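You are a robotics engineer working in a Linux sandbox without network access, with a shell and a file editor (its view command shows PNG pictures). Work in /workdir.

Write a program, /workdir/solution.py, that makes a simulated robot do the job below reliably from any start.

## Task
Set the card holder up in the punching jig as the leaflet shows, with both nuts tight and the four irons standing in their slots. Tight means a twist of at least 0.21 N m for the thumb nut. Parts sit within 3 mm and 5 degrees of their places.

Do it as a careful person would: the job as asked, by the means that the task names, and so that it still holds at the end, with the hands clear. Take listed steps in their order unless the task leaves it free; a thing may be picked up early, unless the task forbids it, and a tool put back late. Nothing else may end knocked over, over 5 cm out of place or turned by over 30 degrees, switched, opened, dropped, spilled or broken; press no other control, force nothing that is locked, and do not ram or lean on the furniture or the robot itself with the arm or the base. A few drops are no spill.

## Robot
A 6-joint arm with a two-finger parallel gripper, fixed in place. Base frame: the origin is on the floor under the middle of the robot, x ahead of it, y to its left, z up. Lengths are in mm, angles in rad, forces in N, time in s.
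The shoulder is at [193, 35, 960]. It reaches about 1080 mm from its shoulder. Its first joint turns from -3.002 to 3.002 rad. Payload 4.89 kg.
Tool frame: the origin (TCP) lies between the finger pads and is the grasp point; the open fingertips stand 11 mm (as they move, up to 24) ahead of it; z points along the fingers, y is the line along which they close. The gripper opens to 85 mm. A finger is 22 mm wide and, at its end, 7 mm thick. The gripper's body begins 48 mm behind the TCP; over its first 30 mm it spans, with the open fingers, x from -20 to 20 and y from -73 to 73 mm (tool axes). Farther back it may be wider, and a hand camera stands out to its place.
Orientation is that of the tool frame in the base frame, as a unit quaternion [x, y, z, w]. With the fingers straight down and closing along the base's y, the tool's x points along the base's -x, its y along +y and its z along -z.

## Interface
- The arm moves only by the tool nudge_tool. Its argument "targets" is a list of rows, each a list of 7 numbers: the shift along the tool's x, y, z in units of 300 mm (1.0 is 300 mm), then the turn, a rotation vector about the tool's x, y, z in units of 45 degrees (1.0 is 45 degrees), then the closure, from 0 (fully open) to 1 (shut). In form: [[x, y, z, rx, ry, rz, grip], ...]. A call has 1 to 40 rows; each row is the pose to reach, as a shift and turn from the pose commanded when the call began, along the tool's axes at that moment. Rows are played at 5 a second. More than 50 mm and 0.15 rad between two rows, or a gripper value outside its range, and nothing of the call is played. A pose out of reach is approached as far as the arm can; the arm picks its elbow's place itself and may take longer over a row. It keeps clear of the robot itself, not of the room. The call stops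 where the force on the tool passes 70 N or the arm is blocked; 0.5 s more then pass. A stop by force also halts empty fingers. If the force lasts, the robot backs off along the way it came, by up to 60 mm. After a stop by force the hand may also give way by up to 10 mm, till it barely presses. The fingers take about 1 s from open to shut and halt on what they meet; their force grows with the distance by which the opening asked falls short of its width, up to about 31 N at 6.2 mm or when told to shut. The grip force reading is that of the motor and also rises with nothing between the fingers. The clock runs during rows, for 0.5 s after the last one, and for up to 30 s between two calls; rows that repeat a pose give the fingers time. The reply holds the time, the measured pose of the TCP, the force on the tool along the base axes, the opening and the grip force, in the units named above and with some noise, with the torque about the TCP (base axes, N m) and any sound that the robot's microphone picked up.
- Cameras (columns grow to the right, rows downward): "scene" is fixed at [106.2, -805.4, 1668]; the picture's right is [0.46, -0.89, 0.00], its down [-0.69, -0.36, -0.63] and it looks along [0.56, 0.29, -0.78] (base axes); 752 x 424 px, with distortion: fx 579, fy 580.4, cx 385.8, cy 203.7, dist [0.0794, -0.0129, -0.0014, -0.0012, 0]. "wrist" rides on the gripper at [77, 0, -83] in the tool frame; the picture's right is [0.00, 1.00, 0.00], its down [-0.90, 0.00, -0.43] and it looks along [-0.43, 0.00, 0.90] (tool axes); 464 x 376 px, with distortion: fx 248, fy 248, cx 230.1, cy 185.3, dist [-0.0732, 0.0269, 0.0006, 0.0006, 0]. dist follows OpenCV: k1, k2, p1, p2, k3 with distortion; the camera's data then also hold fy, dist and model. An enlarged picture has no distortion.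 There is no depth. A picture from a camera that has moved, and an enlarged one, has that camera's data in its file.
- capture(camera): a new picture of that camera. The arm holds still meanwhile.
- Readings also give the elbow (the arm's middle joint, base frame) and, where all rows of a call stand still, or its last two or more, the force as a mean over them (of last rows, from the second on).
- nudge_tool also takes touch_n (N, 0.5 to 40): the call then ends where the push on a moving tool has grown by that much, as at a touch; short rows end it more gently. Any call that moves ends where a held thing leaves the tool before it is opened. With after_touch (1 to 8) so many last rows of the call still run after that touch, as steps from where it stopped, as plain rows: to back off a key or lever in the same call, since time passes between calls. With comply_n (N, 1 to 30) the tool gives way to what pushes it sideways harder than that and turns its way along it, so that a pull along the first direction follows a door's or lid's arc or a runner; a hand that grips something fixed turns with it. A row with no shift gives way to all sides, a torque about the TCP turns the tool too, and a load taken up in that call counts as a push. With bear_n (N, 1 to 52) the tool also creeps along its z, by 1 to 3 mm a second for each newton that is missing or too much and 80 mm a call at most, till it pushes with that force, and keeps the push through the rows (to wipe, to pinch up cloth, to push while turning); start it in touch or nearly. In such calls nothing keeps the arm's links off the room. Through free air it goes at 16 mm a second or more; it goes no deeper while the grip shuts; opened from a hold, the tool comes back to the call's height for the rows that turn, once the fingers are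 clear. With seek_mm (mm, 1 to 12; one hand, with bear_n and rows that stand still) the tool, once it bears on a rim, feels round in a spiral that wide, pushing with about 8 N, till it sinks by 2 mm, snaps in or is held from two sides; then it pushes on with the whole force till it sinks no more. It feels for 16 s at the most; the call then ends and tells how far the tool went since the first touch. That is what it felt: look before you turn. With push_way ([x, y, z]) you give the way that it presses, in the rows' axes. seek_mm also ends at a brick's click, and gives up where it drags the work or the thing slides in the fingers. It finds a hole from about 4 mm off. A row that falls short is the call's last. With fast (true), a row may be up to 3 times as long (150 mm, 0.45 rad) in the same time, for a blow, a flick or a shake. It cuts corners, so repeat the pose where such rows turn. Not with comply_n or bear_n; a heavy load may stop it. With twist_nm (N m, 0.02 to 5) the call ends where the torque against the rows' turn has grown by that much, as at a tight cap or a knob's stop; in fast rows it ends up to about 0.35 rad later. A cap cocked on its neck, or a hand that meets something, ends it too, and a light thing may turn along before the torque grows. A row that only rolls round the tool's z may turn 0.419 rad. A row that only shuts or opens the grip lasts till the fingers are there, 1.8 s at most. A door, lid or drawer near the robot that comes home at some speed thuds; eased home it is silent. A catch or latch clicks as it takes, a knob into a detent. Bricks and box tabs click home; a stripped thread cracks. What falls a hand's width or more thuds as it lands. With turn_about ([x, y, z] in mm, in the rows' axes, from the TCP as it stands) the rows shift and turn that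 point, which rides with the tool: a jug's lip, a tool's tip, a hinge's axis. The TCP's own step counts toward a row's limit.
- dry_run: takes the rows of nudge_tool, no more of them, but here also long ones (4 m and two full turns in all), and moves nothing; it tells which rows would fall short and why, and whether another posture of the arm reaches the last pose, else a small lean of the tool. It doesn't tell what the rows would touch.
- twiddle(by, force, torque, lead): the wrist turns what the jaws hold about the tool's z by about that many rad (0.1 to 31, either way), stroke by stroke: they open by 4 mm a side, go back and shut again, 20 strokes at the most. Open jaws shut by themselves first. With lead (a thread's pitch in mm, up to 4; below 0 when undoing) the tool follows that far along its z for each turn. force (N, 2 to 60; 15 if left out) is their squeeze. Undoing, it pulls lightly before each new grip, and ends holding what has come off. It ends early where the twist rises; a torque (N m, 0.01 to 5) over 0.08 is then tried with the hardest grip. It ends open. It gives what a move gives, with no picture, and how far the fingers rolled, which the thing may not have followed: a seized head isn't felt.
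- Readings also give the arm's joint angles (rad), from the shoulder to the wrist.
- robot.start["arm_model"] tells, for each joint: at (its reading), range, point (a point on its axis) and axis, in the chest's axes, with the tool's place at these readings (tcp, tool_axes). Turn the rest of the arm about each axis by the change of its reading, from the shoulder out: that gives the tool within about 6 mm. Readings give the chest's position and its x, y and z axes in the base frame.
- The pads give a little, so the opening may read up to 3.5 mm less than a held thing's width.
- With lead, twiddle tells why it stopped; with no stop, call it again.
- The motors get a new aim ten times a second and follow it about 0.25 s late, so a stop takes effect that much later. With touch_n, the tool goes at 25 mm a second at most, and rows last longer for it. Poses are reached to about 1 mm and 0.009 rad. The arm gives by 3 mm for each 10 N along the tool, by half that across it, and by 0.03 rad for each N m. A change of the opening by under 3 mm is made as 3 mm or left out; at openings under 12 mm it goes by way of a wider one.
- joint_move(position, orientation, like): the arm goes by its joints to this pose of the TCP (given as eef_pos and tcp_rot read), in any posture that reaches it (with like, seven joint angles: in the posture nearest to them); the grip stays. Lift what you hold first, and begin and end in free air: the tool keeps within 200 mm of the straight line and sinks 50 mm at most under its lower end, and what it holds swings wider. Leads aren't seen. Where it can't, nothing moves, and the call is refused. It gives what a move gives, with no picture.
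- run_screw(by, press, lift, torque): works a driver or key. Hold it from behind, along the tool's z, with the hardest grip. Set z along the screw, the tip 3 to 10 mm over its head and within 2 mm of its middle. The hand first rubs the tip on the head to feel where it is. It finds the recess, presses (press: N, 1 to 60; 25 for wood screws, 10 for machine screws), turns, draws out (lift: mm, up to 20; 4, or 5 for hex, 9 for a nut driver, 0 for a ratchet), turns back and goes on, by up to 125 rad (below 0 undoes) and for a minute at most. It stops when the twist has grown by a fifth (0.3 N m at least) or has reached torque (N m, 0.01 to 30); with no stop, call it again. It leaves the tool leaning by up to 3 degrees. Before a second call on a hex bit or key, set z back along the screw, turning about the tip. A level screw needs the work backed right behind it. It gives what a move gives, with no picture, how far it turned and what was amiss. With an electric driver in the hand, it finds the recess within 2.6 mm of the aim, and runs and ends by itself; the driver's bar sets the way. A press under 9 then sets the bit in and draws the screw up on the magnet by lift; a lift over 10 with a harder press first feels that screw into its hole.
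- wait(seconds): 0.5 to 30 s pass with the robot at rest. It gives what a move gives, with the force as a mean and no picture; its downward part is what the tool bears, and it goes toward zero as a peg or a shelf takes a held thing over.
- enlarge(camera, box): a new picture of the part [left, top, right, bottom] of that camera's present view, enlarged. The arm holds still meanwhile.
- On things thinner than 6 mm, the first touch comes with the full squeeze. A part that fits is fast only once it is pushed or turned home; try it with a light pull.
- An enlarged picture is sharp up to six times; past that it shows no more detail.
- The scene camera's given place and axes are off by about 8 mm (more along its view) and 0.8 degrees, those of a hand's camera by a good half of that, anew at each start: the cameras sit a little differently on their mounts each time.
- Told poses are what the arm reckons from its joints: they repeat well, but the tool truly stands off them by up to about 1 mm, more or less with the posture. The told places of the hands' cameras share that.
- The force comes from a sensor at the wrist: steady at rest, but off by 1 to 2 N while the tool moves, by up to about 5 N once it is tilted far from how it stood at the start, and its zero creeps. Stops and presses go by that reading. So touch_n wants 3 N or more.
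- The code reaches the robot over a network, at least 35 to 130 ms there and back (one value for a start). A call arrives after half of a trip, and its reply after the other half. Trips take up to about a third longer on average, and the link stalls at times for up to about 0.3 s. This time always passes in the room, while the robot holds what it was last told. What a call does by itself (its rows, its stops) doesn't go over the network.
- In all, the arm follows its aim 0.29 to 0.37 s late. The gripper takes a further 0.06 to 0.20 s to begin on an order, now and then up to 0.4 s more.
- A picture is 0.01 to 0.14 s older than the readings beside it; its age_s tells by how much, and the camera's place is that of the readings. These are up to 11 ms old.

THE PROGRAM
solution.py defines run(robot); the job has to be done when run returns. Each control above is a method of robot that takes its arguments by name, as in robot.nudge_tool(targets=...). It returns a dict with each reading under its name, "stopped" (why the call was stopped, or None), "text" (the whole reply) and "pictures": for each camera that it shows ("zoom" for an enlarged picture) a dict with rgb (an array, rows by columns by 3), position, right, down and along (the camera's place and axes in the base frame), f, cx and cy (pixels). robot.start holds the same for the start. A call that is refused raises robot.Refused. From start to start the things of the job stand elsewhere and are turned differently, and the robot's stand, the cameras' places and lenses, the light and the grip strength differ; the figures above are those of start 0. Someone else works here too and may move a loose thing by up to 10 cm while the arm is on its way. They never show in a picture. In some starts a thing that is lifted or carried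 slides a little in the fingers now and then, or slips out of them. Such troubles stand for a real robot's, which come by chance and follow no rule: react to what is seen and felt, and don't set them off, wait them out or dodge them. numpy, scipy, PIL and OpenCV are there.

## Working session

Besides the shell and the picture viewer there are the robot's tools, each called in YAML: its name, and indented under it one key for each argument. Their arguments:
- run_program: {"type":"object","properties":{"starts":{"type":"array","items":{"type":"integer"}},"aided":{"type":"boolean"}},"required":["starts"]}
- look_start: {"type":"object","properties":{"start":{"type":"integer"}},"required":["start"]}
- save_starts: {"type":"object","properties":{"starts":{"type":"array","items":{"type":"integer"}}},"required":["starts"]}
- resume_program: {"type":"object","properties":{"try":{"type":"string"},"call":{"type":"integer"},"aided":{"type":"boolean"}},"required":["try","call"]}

Start 0 reads:
time: 0.0
eef_pos: [310.5, -420.3, 1031.6]
tcp_rot: [0.0, 1.0, 0.0, 0.0]
wrist_force: [0.0, 0.0, 0.0]
moment: [0.0, 0.0, 0.0]
finger_gap: 85.2
finger_force: 0.1
joint angles: [-1.311, -0.014, 0.0, 1.873, 1.861, 1.571, -1.311]
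elbow: [65.0, 6.9, 1385.0]
chest position: [0.1, -0.0, 959.8]
chest axes: [[1.0, 0.0, 0.0], [0.0, 1.0, 0.0], [0.0, 0.0, 1.0]]
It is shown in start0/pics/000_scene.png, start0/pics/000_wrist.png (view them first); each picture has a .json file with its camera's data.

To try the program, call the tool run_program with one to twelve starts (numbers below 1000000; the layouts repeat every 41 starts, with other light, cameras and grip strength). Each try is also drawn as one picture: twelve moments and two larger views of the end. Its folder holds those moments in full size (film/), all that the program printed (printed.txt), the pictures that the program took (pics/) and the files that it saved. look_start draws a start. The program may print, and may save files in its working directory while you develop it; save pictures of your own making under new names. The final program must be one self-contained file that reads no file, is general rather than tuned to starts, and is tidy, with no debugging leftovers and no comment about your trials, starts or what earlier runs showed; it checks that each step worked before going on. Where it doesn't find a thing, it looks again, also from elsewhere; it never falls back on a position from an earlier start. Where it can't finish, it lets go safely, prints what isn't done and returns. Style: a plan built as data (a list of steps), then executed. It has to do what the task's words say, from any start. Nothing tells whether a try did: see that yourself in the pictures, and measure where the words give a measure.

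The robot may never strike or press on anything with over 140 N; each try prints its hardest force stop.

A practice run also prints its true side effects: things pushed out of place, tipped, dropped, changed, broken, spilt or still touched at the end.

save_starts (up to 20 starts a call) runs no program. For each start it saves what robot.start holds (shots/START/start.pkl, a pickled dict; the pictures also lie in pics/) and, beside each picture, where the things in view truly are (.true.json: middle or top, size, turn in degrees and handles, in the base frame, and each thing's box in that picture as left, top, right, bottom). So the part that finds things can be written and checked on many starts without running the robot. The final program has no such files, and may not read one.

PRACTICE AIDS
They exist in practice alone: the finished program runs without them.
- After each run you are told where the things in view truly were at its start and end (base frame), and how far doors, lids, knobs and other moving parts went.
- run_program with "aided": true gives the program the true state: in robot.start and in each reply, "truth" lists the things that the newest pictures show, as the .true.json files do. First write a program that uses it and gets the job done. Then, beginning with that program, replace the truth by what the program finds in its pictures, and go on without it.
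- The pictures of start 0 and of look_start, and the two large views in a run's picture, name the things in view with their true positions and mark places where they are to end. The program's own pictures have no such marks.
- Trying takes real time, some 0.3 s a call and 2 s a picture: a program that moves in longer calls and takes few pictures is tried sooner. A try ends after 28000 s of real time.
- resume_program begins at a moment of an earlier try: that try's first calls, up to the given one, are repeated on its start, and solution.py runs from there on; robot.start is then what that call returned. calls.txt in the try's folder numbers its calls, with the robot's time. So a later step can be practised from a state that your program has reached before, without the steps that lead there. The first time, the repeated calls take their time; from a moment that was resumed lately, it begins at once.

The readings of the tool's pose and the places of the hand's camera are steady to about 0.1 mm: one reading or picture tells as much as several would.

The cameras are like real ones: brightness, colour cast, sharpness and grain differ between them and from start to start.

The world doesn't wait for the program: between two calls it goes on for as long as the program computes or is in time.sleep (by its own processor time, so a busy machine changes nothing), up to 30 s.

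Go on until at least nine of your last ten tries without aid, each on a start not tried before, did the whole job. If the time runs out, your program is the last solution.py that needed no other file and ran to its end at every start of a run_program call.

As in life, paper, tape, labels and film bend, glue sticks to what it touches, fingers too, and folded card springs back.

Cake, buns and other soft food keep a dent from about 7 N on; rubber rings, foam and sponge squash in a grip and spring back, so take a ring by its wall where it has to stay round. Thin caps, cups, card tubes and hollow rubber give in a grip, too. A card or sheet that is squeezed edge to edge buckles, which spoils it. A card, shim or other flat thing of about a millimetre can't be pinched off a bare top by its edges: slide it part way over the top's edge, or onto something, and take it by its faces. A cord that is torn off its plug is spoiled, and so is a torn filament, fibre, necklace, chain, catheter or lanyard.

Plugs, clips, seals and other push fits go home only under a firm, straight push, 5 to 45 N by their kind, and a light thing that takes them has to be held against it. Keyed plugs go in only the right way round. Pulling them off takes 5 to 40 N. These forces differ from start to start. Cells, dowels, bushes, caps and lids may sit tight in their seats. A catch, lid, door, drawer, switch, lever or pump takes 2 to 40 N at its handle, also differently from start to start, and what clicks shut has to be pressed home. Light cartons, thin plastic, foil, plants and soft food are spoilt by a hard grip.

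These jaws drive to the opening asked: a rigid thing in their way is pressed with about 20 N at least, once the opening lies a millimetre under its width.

```bash
cd /workdir; ls -laR . | head -50; cat start0/pics/*.json; nproc; free -g; python3 -c "import cv2, numpy, scipy; print(cv2.__version__, numpy.__version__, scipy.__version__)"
```

```text
.:
total 16
drwxr-xr-x  4 agent agent 4096 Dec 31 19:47 .
drwxr-xr-x 22 root  root  4096 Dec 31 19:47 ..
drwxr-xr-x  2 agent agent 4096 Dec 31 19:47 pics
drwxr-xr-x  3 agent agent 4096 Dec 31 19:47 start0

./pics:
total 8
drwxr-xr-x 2 agent agent 4096 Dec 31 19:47 .
drwxr-xr-x 4 agent agent 4096 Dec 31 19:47 ..

./start0:
total 12
drwxr-xr-x 3 agent agent 4096 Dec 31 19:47 .
drwxr-xr-x 4 agent agent 4096 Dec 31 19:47 ..
drwxr-xr-x 2 agent agent 4096 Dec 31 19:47 pics

./start0/pics:
total 688
drwxr-xr-x 2 agent agent   4096 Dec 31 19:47 .
drwxr-xr-x 3 agent agent   4096 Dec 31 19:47 ..
-rw-r--r-- 1 agent agent    274 Jan  1  1970 000_scene.json
-rw-r--r-- 1 agent agent 440677 Jan  1  1970 000_scene.png
-rw-r--r-- 1 agent agent    273 Jan  1  1970 000_wrist.json
-rw-r--r-- 1 agent agent 245327 Jan  1  1970 000_wrist.png
{"position": [106.2, -805.4, 1668.0], "right": [0.4606, -0.8876, 0.0], "down": [-0.688, -0.357, -0.6319], "along": [0.5608, 0.291, -0.7751], "f": 579.0, "cx": 385.8, "cy": 203.7, "fy": 580.4, "dist": [0.0794, -0.0129, -0.0014, -0.0012, 0], "model": "radial", "age_s": 0.022}{"position": [233.9, -420.5, 1114.8], "right": [-0.0006, 1.0, -0.0034], "down": [0.9023, 0.002, 0.4312], "along": [0.4312, -0.0028, -0.9023], "f": 248.0, "cx": 230.1, "cy": 185.3, "fy": 248.0, "dist": [-0.0732, 0.0269, 0.0006, 0.0006, 0], "model": "radial", "age_s": 0.036}2
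               total        used        free      shared  buff/cache   available
Mem:               3           0           3           0           0           3
Swap:              0           0           0
4.12.0 2.3.5 1.16.1
```

View /workdir/start0/pics/000_scene.png

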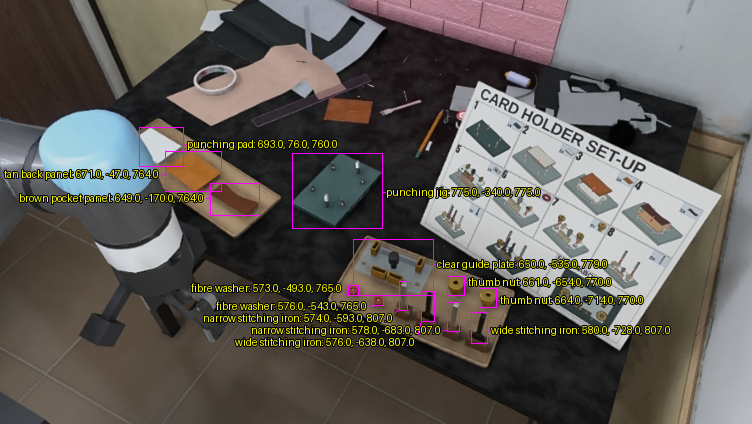

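View /workdir/start0/pics/000_wrist.png

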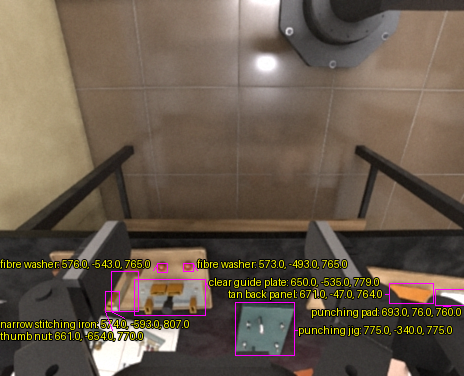

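save_starts:
  starts: [0,1,2,3,4,5,6,7,8,9,10,11,12,13,14,15,16,17,18,19]

```text
shots/0: start.pkl, pics/000_scene.true.json, pics/000_wrist.true.json
shots/1: start.pkl, pics/000_scene.true.json, pics/000_wrist.true.json
shots/2: start.pkl, pics/000_scene.true.json, pics/000_wrist.true.json
shots/3: start.pkl, pics/000_scene.true.json, pics/000_wrist.true.json
shots/4: start.pkl, pics/000_scene.true.json, pics/000_wrist.true.json
shots/5: start.pkl, pics/000_scene.true.json, pics/000_wrist.true.json
shots/6: start.pkl, pics/000_scene.true.json, pics/000_wrist.true.json
shots/7: start.pkl, pics/000_scene.true.json, pics/000_wrist.true.json
shots/8: start.pkl, pics/000_scene.true.json, pics/000_wrist.true.json
shots/9: start.pkl, pics/000_scene.true.json, pics/000_wrist.true.json
shots/10: start.pkl, pics/000_scene.true.json, pics/000_wrist.true.json
shots/11: start.pkl, pics/000_scene.true.json, pics/000_wrist.true.json
shots/12: start.pkl, pics/000_scene.true.json, pics/000_wrist.true.json
shots/13: start.pkl, pics/000_scene.true.json, pics/000_wrist.true.json
shots/14: start.pkl, pics/000_scene.true.json, pics/000_wrist.true.json
shots/15: start.pkl, pics/000_scene.true.json, pics/000_wrist.true.json
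shots/16: start.pkl, pics/000_scene.true.json, pics/000_wrist.true.json
shots/17: start.pkl, pics/000_scene.true.json, pics/000_wrist.true.json
shots/18: start.pkl, pics/000_scene.true.json, pics/000_wrist.true.json
shots/19: start.pkl, pics/000_scene.true.json, pics/000_wrist.true.json
```

```bash
cd /workdir; ls -R shots | head -30; cat shots/0/pics/*scene*.true.json; python3 -c "
import pickle
d=pickle.load(open('shots/0/start.pkl','rb'))
for k,v in d.items():
    if k!='pictures': print(k,v)
for k,v in d['pictures'].items():
    print(k,{a:(b if a!='rgb' else b.shape) for a,b in v.items()})
"
```

```text
shots:
0
1
10
11
12
13
14
15
16
17
18
19
2
3
4
5
6
7
8
9

shots/0:
pics
start.pkl

shots/0/pics:
000_scene.json
000_scene.png
000_scene.true.json
{"time_s": 0.0, "things": [{"name": "punching jig", "centre": [775.0, -340.0, 775.0], "size": [170.0, 110.0, 50.0], "yaw": -5.0, "tilt": 0, "foot_top_z": [750.0, 800.0], "box": [292, 153, 382, 228]}, {"name": "punching pad", "centre": [693.0, 76.0, 760.0], "size": [100.0, 64.0, 10.0], "yaw": -98.0, "tilt": 0, "foot_top_z": [755.0, 765.0], "box": [139, 127, 183, 166]}, {"name": "tan back panel", "centre": [671.0, -47.0, 764.0], "size": [100.0, 68.0, 2.0], "yaw": -102.0, "tilt": 0, "foot_top_z": [763.0, 765.0], "box": [165, 151, 221, 191]}, {"name": "brown pocket panel", "centre": [649.0, -170.0, 764.0], "size": [100.0, 38.0, 2.0], "yaw": -97.0, "tilt": 0, "foot_top_z": [763.0, 765.0], "box": [210, 183, 259, 215]}, {"name": "clear guide plate", "centre": [650.0, -535.0, 779.0], "size": [132.0, 67.0, 44.0], "yaw": -87.0, "tilt": 0, "foot_top_z": [757.0, 801.0], "box": [353, 239, 433, 295]}, {"name": "fibre washer", "centre": [573.0, -493.0, 765.0], "size": [18.0, 18.0, 4.0], "yaw": -87.0, "tilt": 0, "foot_top_z": [763.0, 767.0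], "box": [348, 285, 358, 295]}, {"name": "fibre washer", "centre": [576.0, -543.0, 765.0], "size": [18.0, 18.0, 4.0], "yaw": -87.0, "tilt": 0, "foot_top_z": [763.0, 767.0], "box": [373, 295, 383, 305]}, {"name": "narrow stitching iron", "centre": [578.0, -683.0, 807.0], "size": [14.0, 8.0, 105.0], "yaw": -87.0, "tilt": 1, "foot_top_z": [755.0, 860.0], "box": [447, 302, 459, 331]}, {"name": "narrow stitching iron", "centre": [574.0, -593.0, 807.0], "size": [14.0, 8.0, 105.0], "yaw": -87.0, "tilt": 1, "foot_top_z": [755.0, 860.0], "box": [399, 281, 407, 310]}, {"name": "wide stitching iron", "centre": [580.0, -728.0, 807.0], "size": [22.0, 8.0, 105.0], "yaw": -87.0, "tilt": 1, "foot_top_z": [755.0, 860.0], "box": [471, 312, 487, 343]}, {"name": "wide stitching iron", "centre": [576.0, -638.0, 807.0], "size": [22.0, 8.0, 105.0], "yaw": -87.0, "tilt": 1, "foot_top_z": [755.0, 860.0], "box": [421, 291, 434, 321]}, {"name": "thumb nut", "centre": [661.0, -654.0, 770.0], "size": [28.0, 28.0, 31.0], "yaw": -87.0, "tilt": 0, "foot_top_z": [755.0, 786.0], "box": [447, 276, 464, 295]}, {"name": "thumb nut", "centre": [664.0, -714.0, 770.0], "size": [28.0, 28.0, 31.0], "yaw": -87.0, "tilt": 0, "foot_top_z": [755.0, 786.0], "box": [479, 288, 496, 307]}]}stopped None
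text time: 0.0
eef_pos: [310.5, -420.3, 1031.6]
tcp_rot: [0.0, 1.0, 0.0, 0.0]
wrist_force: [0.0, 0.0, 0.0]
moment: [0.0, 0.0, 0.0]
finger_gap: 85.2
finger_force: 0.1
joint angles: [-1.311, -0.014, 0.0, 1.873, 1.861, 1.571, -1.311]
elbow: [65.0, 6.9, 1385.0]
chest position: [0.1, -0.0, 959.8]
chest axes: [[1.0, 0.0, 0.0], [0.0, 1.0, 0.0], [0.0, 0.0, 1.0]]
time 0.0
eef_pos [310.5, -420.3, 1031.6]
tcp_rot [0.0, 1.0, 0.0, 0.0]
wrist_force [0.0, 0.0, 0.0]
moment [0.0, 0.0, 0.0]
finger_gap 85.2
finger_force 0.1
joint angles [-1.311, -0.014, 0.0, 1.873, 1.861, 1.571, -1.311]
elbow [65.0, 6.9, 1385.0]
chest position [0.1, -0.0, 959.8]
chest axes [[1.0, 0.0, 0.0], [0.0, 1.0, 0.0], [0.0, 0.0, 1.0]]
arm_model {'at': [-1.31109, -0.01309, 0.0, 1.87239, 1.86, 1.57097, -1.31074], 'range': [[-2.96706, 2.96706], [-1.65806, 1.95477], [0.0, 0.0], [0.03491, 2.86234], [-1.15192, 4.76475], [-2.96706, 2.96706], [-3.05433, 3.05433]], 'point': [[60.0, 0.0, 0.0], [193.4, 35.4, 0.0], [193.4, 35.4, 0.0], [65.3, 7.2, 425.0], [161.8, -356.0, 313.5], [284.6, -323.4, 313.5], [310.3, -420.2, 213.5]], 'axis': [[0.0, 0.0, 1.0], [0.9665, 0.2568, 0.0], [0.0, 0.0, 0.0], [0.9665, 0.2568, 0.0], [-0.9665, -0.2568, 0.0], [-0.2568, 0.9665, -0.0007], [0.0001, -0.0007, -1.0]], 'slides': [False, False, False, False, False, False, False], 'tcp': [310.3, -420.3, 71.5], 'tool_axes': [[-1.0, 0.0003, -0.0001], [0.0003, 1.0, -0.0007], [0.0001, -0.0007, -1.0]]}
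scene {'position': array([ 106.2, -805.4, 1668. ]), 'right': array([ 0.4606, -0.8876,  0.    ]), 'down': array([-0.688 , -0.357 , -0.6319]), 'along': array([ 0.5608,  0.291 , -0.7751]), 'f': 579.0, 'cx': 385.8, 'cy': 203.7, 'fy': 580.4, 'dist': array([ 0.0794, -0.0129, -0.0014, -0.0012,  0.    ]), 'model': 'radial', 'age_s': 0.022, 'rgb': (424, 752, 3)}
wrist {'position': array([ 233.9, -420.5, 1114.8]), 'right': array([-6.0e-04,  1.0e+00, -3.4e-03]), 'down': array([0.9023, 0.002 , 0.4312]), 'along': array([ 0.4312, -0.0028, -0.9023]), 'f': 248.0, 'cx': 230.1, 'cy': 185.3, 'fy': 248.0, 'dist': array([-0.0732,  0.0269,  0.0006,  0.0006,  0.    ]), 'model': 'radial', 'age_s': 0.036, 'rgb': (376, 464, 3)}
```

```bash
cd /workdir; mkdir -p dev tmp; cat > dev/mont.py <<'E'
import sys,cv2,numpy as np
def mont(files,cols,out,scale=1.0,label=True):
    ims=[]
    for f in files:
        im=cv2.imread(f) if isinstance(f,str) else f
        if scale!=1: im=cv2.resize(im,None,fx=scale,fy=scale,interpolation=cv2.INTER_AREA if scale<1 else cv2.INTER_CUBIC)
        if label and isinstance(f,str): cv2.putText(im,f[-34:],(3,12),0,0.4,(0,255,255),1)
        ims.append(im)
    h=max(i.shape[0] for i in ims); w=max(i.shape[1] for i in ims)
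    rows=(len(ims)+cols-1)//cols
    M=np.zeros((rows*h,cols*w,3),np.uint8)
    for k,i in enumerate(ims):
        M[k//cols*h:k//cols*h+i.shape[0],k%cols*w:k%cols*w+i.shape[1]]=i
    cv2.imwrite(out,M)
if __name__=='__main__':
    mont(sys.argv[4:],int(sys.argv[2]),sys.argv[1],float(sys.argv[3]))
E
python3 dev/mont.py tmp/m.png 2 1 shots/{1,2,3,4,5,6}/pics/000_scene.png
cat > solution.py <<'E'
def run(robot):
    r=robot.enlarge(camera="scene", box=[415,75,725,355])
    print(r['text'])
    r=robot.enlarge(camera="scene", box=[440,100,580,200])
    r=robot.enlarge(camera="scene", box=[550,150,700,260])
    r=robot.enlarge(camera="scene", box=[420,150,560,270])
    r=robot.enlarge(camera="scene", box=[520,210,670,350])
    r=robot.enlarge(camera="scene", box=[280,145,400,235])
    r=robot.enlarge(camera="scene", box=[325,230,515,370])
    r=robot.enlarge(camera="scene", box=[130,115,290,240])
    print({k:(v if k!='rgb' else v.shape) for k,v in r['pictures']['zoom'].items()})
E
```

```text
(no output)
```

View /workdir/tmp/m.png

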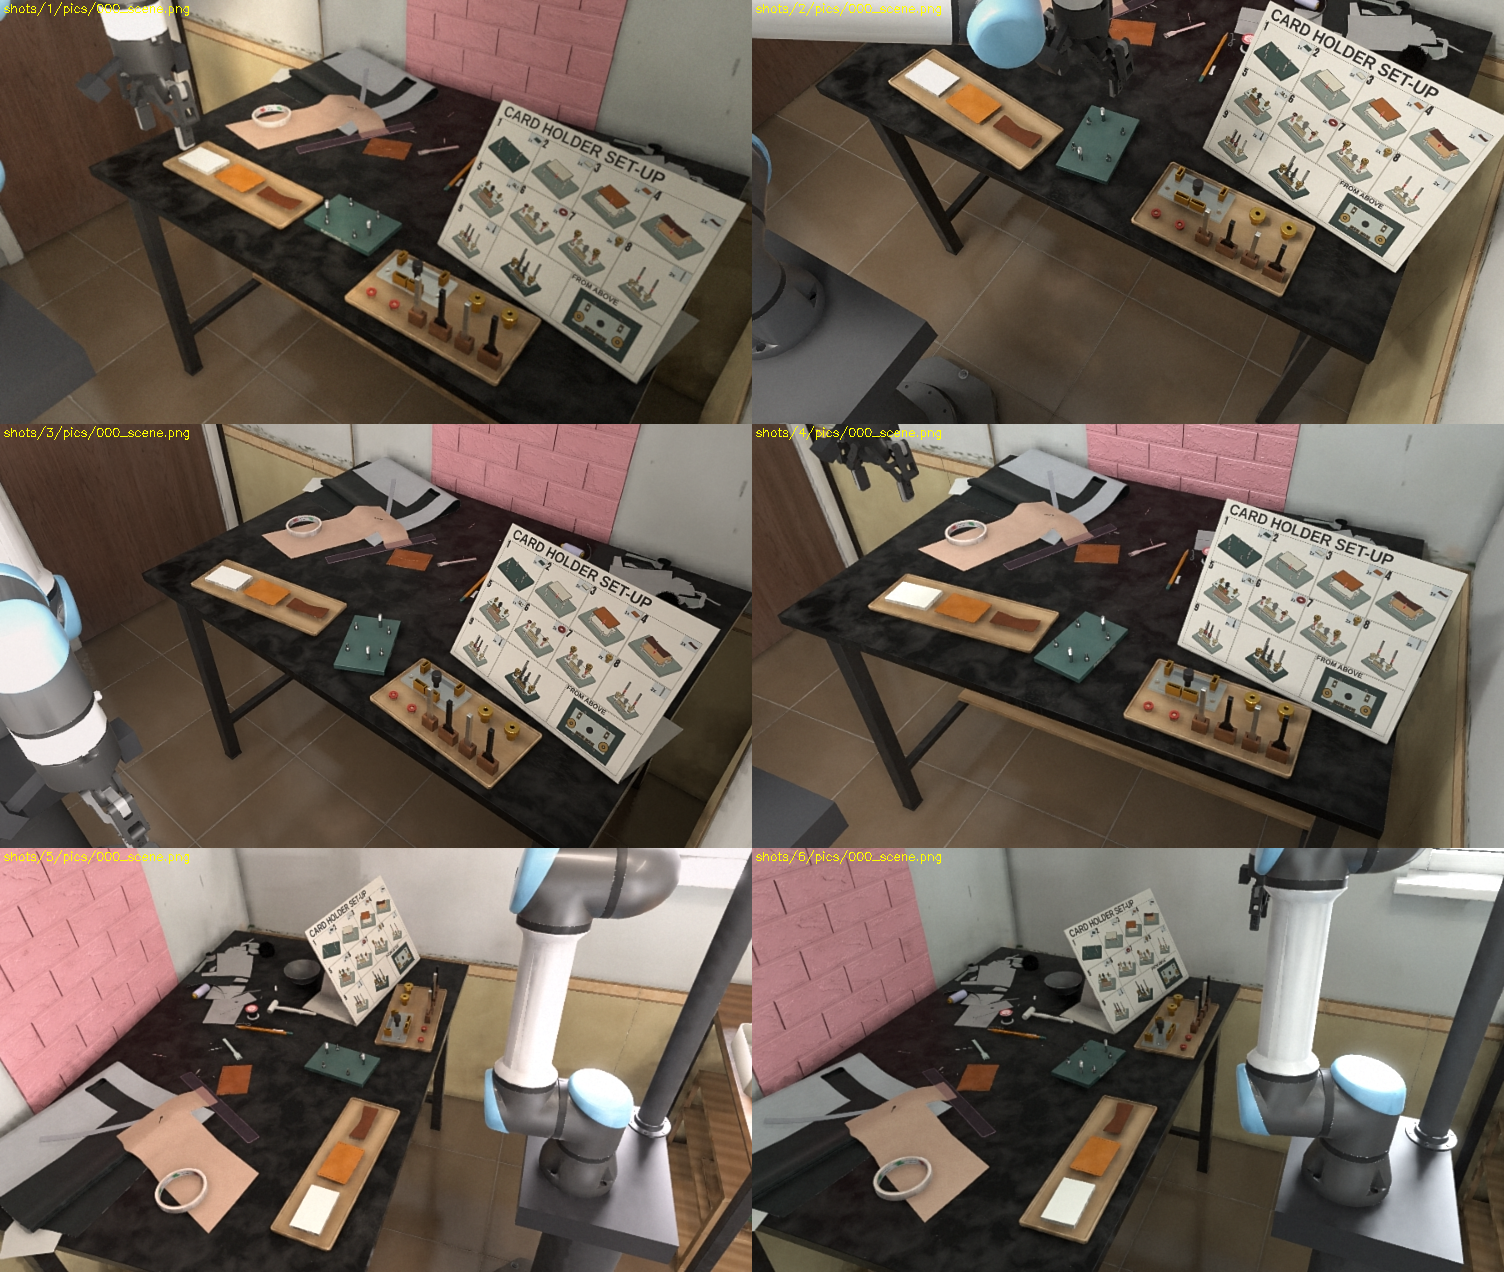

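run_program:
  starts: [0]
  aided: true

```text
start 0: the program ran to its end; ended at 1 s after 8 calls; force stops 0; side effects: none; picture: runs/002_start0/film.png
truly, at the start (base frame, mm): punching jig middle [775.0, -340.0, 775.0], turned -5.0 degrees; punching pad middle [693.0, 76.0, 760.0], turned -98.0 degrees; tan back panel middle [671.0, -47.0, 764.0], turned -102.0 degrees; brown pocket panel middle [649.0, -170.0, 764.0], turned -97.0 degrees; clear guide plate middle [650.0, -535.0, 779.0], turned -87.0 degrees; fibre washer middle [573.0, -493.0, 765.0], turned -87.0 degrees; fibre washer middle [576.0, -543.0, 765.0], turned -87.0 degrees; narrow stitching iron middle [578.0, -683.0, 807.0], turned -87.0 degrees; narrow stitching iron middle [574.0, -593.0, 807.0], turned -87.0 degrees; wide stitching iron middle [580.0, -728.0, 807.0], turned -87.0 degrees; wide stitching iron middle [576.0, -638.0, 807.0], turned -87.0 degrees; thumb nut middle [661.0, -654.0, 770.0], turned -87.0 degrees; thumb nut middle [664.0, -714.0, 770.0], turned -87.0 degrees
truly, at the end (base frame, mm): punching jig middle [775.0, -340.0, 775.0], turned -5.0 degrees; punching pad middle [693.0, 76.0, 760.0], turned -98.0 degrees; tan back panel middle [671.0, -47.0, 764.0], turned -102.0 degrees; brown pocket panel middle [649.0, -170.0, 764.0], turned -97.0 degrees; clear guide plate middle [650.0, -535.0, 779.0], turned -87.0 degrees; fibre washer middle [573.0, -493.0, 765.0], turned -87.0 degrees; fibre washer middle [576.0, -543.0, 765.0], turned -87.0 degrees; narrow stitching iron middle [578.0, -683.0, 807.0], turned -87.0 degrees; narrow stitching iron middle [574.0, -593.0, 807.0], turned -87.0 degrees; wide stitching iron middle [580.0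, -728.0, 807.0], turned -87.0 degrees; wide stitching iron middle [576.0, -638.0, 807.0], turned -87.0 degrees; thumb nut middle [661.0, -654.0, 770.0], turned -87.0 degrees; thumb nut middle [664.0, -714.0, 770.0], turned -87.0 degrees
1.51 times; it has an f, cx and cy of its own
{'position': array([ 106.2, -805.4, 1668. ]), 'right': array([ 0.4606, -0.8876,  0.    ]), 'down': array([-0.688 , -0.357 , -0.6319]), 'along': array([ 0.5608,  0.291 , -0.7751]), 'f': 1962.2, 'cx': 963.9, 'cy': 298.1, 'age_s': 0.016, 'rgb': (421, 752, 3)}
```

```bash
cd /workdir; ls -R runs/002_start0 | head -60; cat runs/002_start0/printed.txt; cat runs/002_start0/calls.txt; python3 dev/mont.py tmp/m.png 2 1 $(ls runs/002_start0/pics/*zoom*.png)
```

```text
runs/002_start0:
calls.txt
film
film.png
pics
printed.txt
solution.py

runs/002_start0/film:
00_0s.png
01_0s.png
02_0s.png
03_0s.png
04_0s.png
05_0s.png
06_1s.png
07_1s.png
08_1s.png
09_1s.png
10_1s.png
11_1s.png

runs/002_start0/pics:
000_scene.json
000_scene.png
000_wrist.json
000_wrist.png
001_zoom.json
001_zoom.png
002_zoom.json
002_zoom.png
003_zoom.json
003_zoom.png
004_zoom.json
004_zoom.png
005_zoom.json
005_zoom.png
006_zoom.json
006_zoom.png
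007_zoom.json
007_zoom.png
008_zoom.json
008_zoom.png
1.51 times; it has an f, cx and cy of its own
{'position': array([ 106.2, -805.4, 1668. ]), 'right': array([ 0.4606, -0.8876,  0.    ]), 'down': array([-0.688 , -0.357 , -0.6319]), 'along': array([ 0.5608,  0.291 , -0.7751]), 'f': 1962.2, 'cx': 963.9, 'cy': 298.1, 'age_s': 0.016, 'rgb': (421, 752, 3)}
1 0.1 s enlarge
2 0.3 s enlarge
3 0.5 s enlarge
4 0.6 s enlarge
5 0.8 s enlarge
6 1.0 s enlarge
7 1.1 s enlarge
8 1.3 s enlarge
```

View /workdir/tmp/m.png

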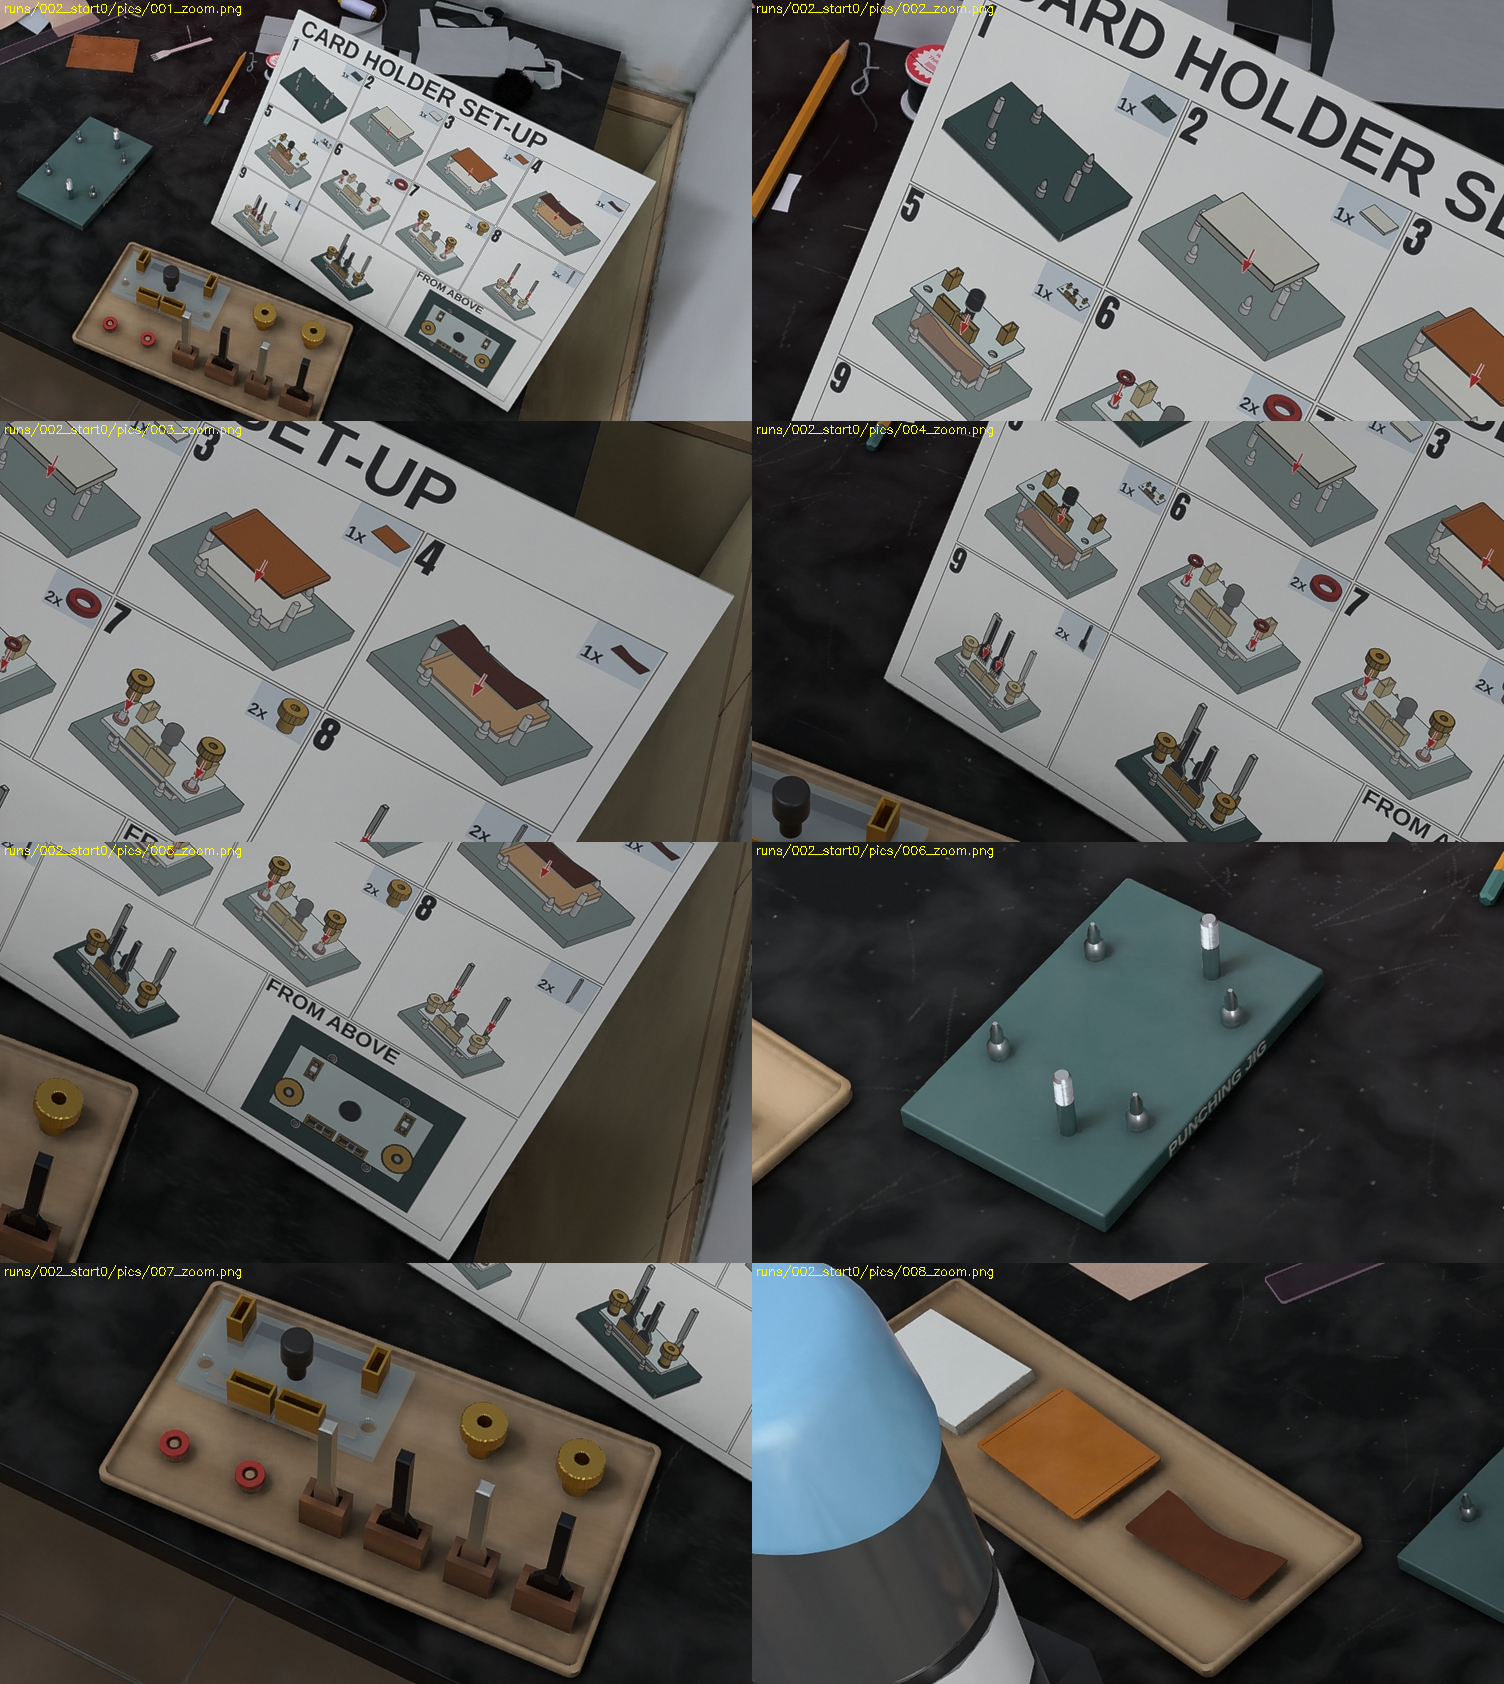

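```bash
cd /workdir; python3 -c "
import pickle,json,numpy as np
for s in range(20):
    d=pickle.load(open(f'shots/{s}/start.pkl','rb'))
    t=json.load(open(f'shots/{s}/pics/000_scene.true.json'))['things']
    print(s,d['eef_pos'],d['tcp_rot'],'chest',d['chest position'],'cam',d['pictures']['scene']['position'],d['pictures']['scene']['f'],d['pictures']['scene']['rgb'].shape,d['pictures']['wrist']['rgb'].shape,d['pictures']['wrist']['f'],d['joint angles'])
    print('    ',' '.join('%s(%d,%d,%d|%d)'%(''.join(w[0] for w in x['name'].split()),*x['centre'],x['yaw']) for x in t))
"
```

```text
0 [310.5, -420.3, 1031.6] [0.0, 1.0, 0.0, 0.0] chest [0.1, -0.0, 959.8] cam [ 106.2 -805.4 1668. ] 579.0 (424, 752, 3) (376, 464, 3) 248.0 [-1.311, -0.014, 0.0, 1.873, 1.861, 1.571, -1.311]
     pj(775,-340,775|-5) pp(693,76,760|-98) tbp(671,-47,764|-102) bpp(649,-170,764|-97) cgp(650,-535,779|-87) fw(573,-493,765|-87) fw(576,-543,765|-87) nsi(578,-683,807|-87) nsi(574,-593,807|-87) wsi(580,-728,807|-87) wsi(576,-638,807|-87) tn(661,-654,770|-87) tn(664,-714,770|-87)
1 [383.6, -205.4, 1065.3] [0.0, 1.0, 0.0, 0.0] chest [-0.1, -0.1, 960.0] cam [ -20.3 -928.6 1499. ] 579.0 (424, 752, 3) (376, 464, 3) 248.0 [-0.922, -0.307, 0.0, 2.026, 1.719, 1.571, -0.923]
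     pj(670,-310,775|-90) pp(638,118,760|-88) tbp(637,-7,764|-92) bpp(637,-132,764|-87) cgp(611,-510,779|-89) fw(536,-466,765|-89) fw(536,-516,765|-89) nsi(534,-656,807|-89) nsi(533,-566,807|-89) wsi(534,-701,807|-89) wsi(533,-611,807|-89) tn(617,-630,770|-89) tn(618,-690,770|-89) lt(637,-7,756|-90)
2 [546.6, -297.6, 1035.9] [0.0, 1.0, 0.0, 0.0] chest [-0.1, 0.1, 959.9] cam [  18.1 -681.7 1683.5] 579.0 (424, 752, 3) (376, 464, 3) 248.0 [-0.785, 0.178, 0.0, 1.651, 1.829, 1.571, -0.785]
     pj(630,-244,775|-172) pp(606,163,760|-96) tbp(589,39,764|-100) bpp(572,-85,764|-95) cgp(610,-473,779|-91) fw(536,-426,765|-91) fw(535,-476,765|-91) nsi(529,-616,807|-91) nsi(530,-526,807|-91) wsi(528,-661,807|-91) wsi(529,-571,807|-91) tn(613,-593,770|-91) tn(612,-653,770|-91) it(579,-542,765|-91) lt(589,39,756|-98)
3 [73.1, -539.0, 995.4] [0.0, 1.0, 0.0, 0.0] chest [0.1, -0.1, 960.0] cam [    7.1 -1039.4  1598.6] 579.0 (424, 752, 3) (376, 464, 3) 248.0 [-1.798, 0.136, 0.0, 1.81, 1.946, 1.571, -1.798]
     pj(681,-378,775|28) pp(641,63,760|-79) tbp(660,-61,764|-83) bpp(680,-184,764|-78) cgp(664,-575,779|-95) fw(593,-524,765|-95) fw(589,-573,765|-95) nsi(574,-713,807|-95) nsi(581,-623,807|-95) wsi(570,-757,807|-95) wsi(577,-668,807|-95) tn(659,-695,770|-95) tn(654,-754,770|-95)
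4 [558.7, -45.3, 1069.4] [0.0, 1.0, 0.0, 0.0] chest [0.0, -0.2, 960.1] cam [-103.8 -805.9 1558.7] 579.0 (424, 752, 3) (376, 464, 3) 248.0 [-0.361, -0.007, 0.0, 1.766, 1.759, 1.571, -0.361]
     pj(640,-359,775|-8) pp(629,50,760|-85) tbp(635,-75,764|-89) bpp(642,-200,764|-84) cgp(614,-593,779|-91) fw(540,-546,765|-91) fw(539,-596,765|-91) nsi(532,-736,807|-91) nsi(534,-646,807|-91) wsi(531,-781,807|-91) wsi(533,-691,807|-91) tn(616,-713,770|-91) tn(615,-773,770|-91) lt(635,-75,756|-87)
5 [247.0, -551.0, 1065.4] [0.0, 1.0, 0.0, 0.0] chest [-0.1, -0.1, 960.2] cam [ 227.3  803.9 1723.9] 550.0 (424, 752, 3) (376, 464, 3) 248.0 [-1.475, 0.192, 0.0, 1.559, 1.749, 1.571, -1.475]
     pj(655,-210,775|-8) pp(555,226,760|-93) tbp(544,101,764|-97) bpp(533,-23,764|-92) cgp(556,-400,779|-86) fw(478,-359,765|-86) fw(481,-409,765|-86) nsi(486,-549,807|-86) nsi(480,-459,807|-86) wsi(488,-594,807|-86) wsi(483,-504,807|-86) tn(568,-519,770|-86) tn(572,-579,770|-86) it(530,-471,765|-86)
6 [342.4, -498.4, 1075.0] [0.0, 1.0, 0.0, 0.0] chest [-0.2, -0.2, 960.0] cam [ 133.2  862.1 1564.9] 579.0 (424, 752, 3) (376, 464, 3) 248.0 [-1.292, 0.166, 0.0, 1.566, 1.73, 1.571, -1.292]
     pj(676,-224,775|-99) pp(518,205,760|-87) tbp(520,80,764|-91) bpp(523,-45,764|-86) cgp(552,-411,779|-89) fw(476,-368,765|-89) fw(477,-418,765|-89) nsi(477,-558,807|-89) nsi(474,-468,807|-89) wsi(478,-603,807|-89) wsi(475,-513,807|-89) tn(560,-531,770|-89) tn(562,-591,770|-89) it(524,-482,765|-89)
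7 [80.9, -630.4, 1069.0] [0.0, 1.0, 0.0, 0.0] chest [0.1, -0.1, 960.2] cam [-309.6 -874.2 1965.6] 579.0 (424, 752, 3) (376, 464, 3) 248.0 [-1.752, 0.305, 0.0, 1.403, 1.709, 1.571, -1.751]
     pj(670,-310,775|-90) pp(571,126,760|-82) tbp(584,2,764|-86) bpp(597,-123,764|-81) cgp(611,-537,779|-93) fw(538,-488,765|-93) fw(535,-538,765|-93) nsi(523,-677,807|-93) nsi(528,-588,807|-93) wsi(521,-722,807|-93) wsi(526,-633,807|-93) tn(609,-657,770|-93) tn(605,-717,770|-93)
8 [524.6, 307.9, 1071.5] [0.0, 1.0, 0.0, 0.0] chest [0.0, -0.1, 960.2] cam [-649.   -72.6 1742.3] 579.0 (424, 752, 3) (376, 464, 3) 248.0 [0.342, 0.129, 0.0, 1.614, 1.745, 1.571, 0.342]
     pj(221,693,775|9) pp(-231,655,760|-9) tbp(-108,631,764|-13) bpp(14,607,764|-8) cgp(410,620,779|0) fw(365,545,765|0) fw(415,545,765|0) nsi(555,541,807|0) nsi(465,541,807|0) wsi(600,541,807|0) wsi(510,541,807|0) tn(530,625,770|0) tn(590,625,770|0) it(480,590,765|0)
9 [353.6, -460.5, 1032.4] [0.0, 1.0, 0.0, 0.0] chest [0.0, -0.1, 960.0] cam [ 264.8 -868.7 1697.4] 578.2 (424, 752, 3) (376, 464, 3) 248.0 [-1.251, 0.124, 0.0, 1.724, 1.848, 1.571, -1.251]
     pj(770,-310,775|-90) pp(711,136,760|-80) tbp(728,12,764|-84) bpp(745,-112,764|-79) cgp(706,-491,779|-89) fw(630,-447,765|-89) fw(631,-497,765|-89) nsi(628,-637,807|-89) nsi(627,-547,807|-89) wsi(629,-682,807|-89) wsi(628,-592,807|-89) tn(712,-611,770|-89) tn(713,-671,770|-89) it(677,-562,765|-89)
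10 [384.5, -258.8, 1088.1] [-0.001, 1.0, 0.0, -0.001] chest [-0.1, -0.0, 959.9] cam [  49.   712.1 1950.6] 570.0 (424, 752, 3) (376, 464, 3) 248.0 [-1.002, -0.229, 0.0, 1.911, 1.681, 1.573, -1.002]
     pj(670,-10,775|-90) pp(610,433,760|-96) tbp(593,309,764|-100) bpp(575,185,764|-95) cgp(627,-238,779|-94) fw(556,-188,765|-94) fw(552,-238,765|-94) nsi(538,-378,807|-94) nsi(545,-288,807|-94) wsi(535,-422,807|-94) wsi(541,-333,807|-94) tn(624,-359,770|-94) tn(620,-418,770|-94) it(592,-306,765|-94)
11 [211.1, -559.7, 1072.8] [0.0, 1.0, 0.0, 0.0] chest [-0.0, 0.1, 960.0] cam [ 152.7 -723.4 1700.5] 575.6 (424, 752, 3) (376, 464, 3) 248.0 [-1.541, 0.182, 0.0, 1.55, 1.733, 1.571, -1.541]
     pj(705,-237,775|16) pp(598,209,760|-95) tbp(583,85,764|-99) bpp(567,-39,764|-94) cgp(620,-420,779|-92) fw(546,-373,765|-92) fw(545,-423,765|-92) nsi(537,-563,807|-92) nsi(539,-473,807|-92) wsi(535,-608,807|-92) wsi(538,-518,807|-92) tn(621,-540,770|-92) tn(620,-600,770|-92)
12 [191.4, 550.8, 1040.9] [0.0, 1.0, 0.0, 0.0] chest [0.1, -0.2, 959.9] cam [ 703.5 -124.4 1522.6] 579.0 (424, 752, 3) (376, 464, 3) 248.0 [1.098, 0.166, 0.0, 1.653, 1.819, 1.571, 1.098]
     pj(236,622,775|-81) pp(-223,641,760|2) tbp(-98,642,764|-2) bpp(27,643,764|3) cgp(412,625,779|-4) fw(361,553,765|-4) fw(411,550,765|-4) nsi(550,535,807|-4) nsi(461,542,807|-4) wsi(595,532,807|-4) wsi(506,539,807|-4) tn(532,621,770|-4) tn(591,617,770|-4) it(479,590,765|-4) lt(-98,642,756|0)
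13 [178.2, -551.7, 1007.5] [0.0, 1.0, 0.0, 0.0] chest [0.2, 0.1, 959.9] cam [  53.3  465.2 1474.7] 529.5 (424, 752, 3) (376, 464, 3) 248.0 [-1.6, 0.183, 0.0, 1.721, 1.906, 1.571, -1.599]
     pj(720,-260,775|-90) pp(613,175,760|-79) tbp(634,52,764|-83) bpp(654,-72,764|-78) cgp(662,-451,779|-93) fw(590,-401,765|-93) fw(587,-451,765|-93) nsi(575,-591,807|-93) nsi(580,-501,807|-93) wsi(572,-636,807|-93) wsi(577,-546,807|-93) tn(660,-571,770|-93) tn(657,-631,770|-93)
14 [401.7, -374.6, 1079.7] [0.0, 1.0, 0.0, 0.0] chest [-0.0, 0.2, 959.9] cam [  77.9 -806.5 1607. ] 579.0 (424, 752, 3) (376, 464, 3) 248.0 [-1.1, 0.005, 0.0, 1.728, 1.733, 1.571, -1.1]
     pj(746,-311,775|160) pp(694,154,760|-81) tbp(709,30,764|-85) bpp(723,-94,764|-80) cgp(717,-520,779|-92) fw(644,-473,765|-92) fw(642,-523,765|-92) nsi(633,-663,807|-92) nsi(636,-573,807|-92) wsi(632,-708,807|-92) wsi(635,-618,807|-92) tn(718,-641,770|-92) tn(716,-701,770|-92)
15 [219.3, -540.5, 1039.7] [0.0, 1.0, 0.0, 0.0] chest [-0.1, -0.0, 960.1] cam [ 201.7  314.7 1671.3] 445.6 (424, 752, 3) (376, 464, 3) 248.0 [-1.524, 0.159, 0.0, 1.663, 1.824, 1.571, -1.524]
     pj(670,-260,775|-90) pp(596,164,760|-92) tbp(588,39,764|-96) bpp(580,-85,764|-91) cgp(605,-453,779|-88) fw(528,-411,765|-88) fw(530,-461,765|-88) nsi(532,-601,807|-88) nsi(528,-511,807|-88) wsi(534,-646,807|-88) wsi(530,-556,807|-88) tn(615,-573,770|-88) tn(618,-633,770|-88)
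16 [560.4, 17.2, 1017.8] [0.0, 1.0, -0.001, 0.0] chest [0.3, -0.0, 960.0] cam [-362.3  708.9 1755.7] 543.0 (424, 752, 3) (376, 464, 3) 248.0 [-0.236, 0.026, 0.0, 1.869, 1.895, 1.573, -0.236]
     pj(693,325,775|-45) pp(305,593,760|-43) tbp(394,505,764|-47) bpp(482,417,764|-42) cgp(798,140,779|-48) fw(712,124,765|-48) fw(746,86,765|-48) nsi(836,-21,807|-48) nsi(776,46,807|-48) wsi(866,-54,807|-48) wsi(806,13,807|-48) tn(882,54,770|-48) tn(922,9,770|-48) it(823,68,765|-48)
17 [562.9, 8.2, 1004.6] [0.0, 1.0, 0.0, 0.0] chest [-0.1, 0.1, 960.0] cam [ -31.9 -740.4 1574.8] 579.0 (424, 752, 3) (376, 464, 3) 248.0 [-0.253, 0.042, 0.0, 1.888, 1.93, 1.571, -0.253]Traceback (most recent call last):
  File "<string>", line 7, in <module>
    print('    ',' '.join('%s(%d,%d,%d|%d)'%(''.join(w[0] for w in x['name'].split()),*x['centre'],x['yaw']) for x in t))
                 ~~~~~~~~^^^^^^^^^^^^^^^^^^^^^^^^^^^^^^^^^^^^^^^^^^^^^^^^^^^^^^^^^^^^^^^^^^^^^^^^^^^^^^^^^^^^^^^^^^^^^^^
  File "<string>", line 7, in <genexpr>
    print('    ',' '.join('%s(%d,%d,%d|%d)'%(''.join(w[0] for w in x['name'].split()),*x['centre'],x['yaw']) for x in t))
                                                                                                   ~^^^^^^^
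KeyError: 'yaw'
```

```bash
cd /workdir; python3 dev/mont.py tmp/m.png 3 0.8 shots/{7,8,9,10,11,12,13,14,15,16,17,18}/pics/000_scene.png
```

```text
(no output)
```

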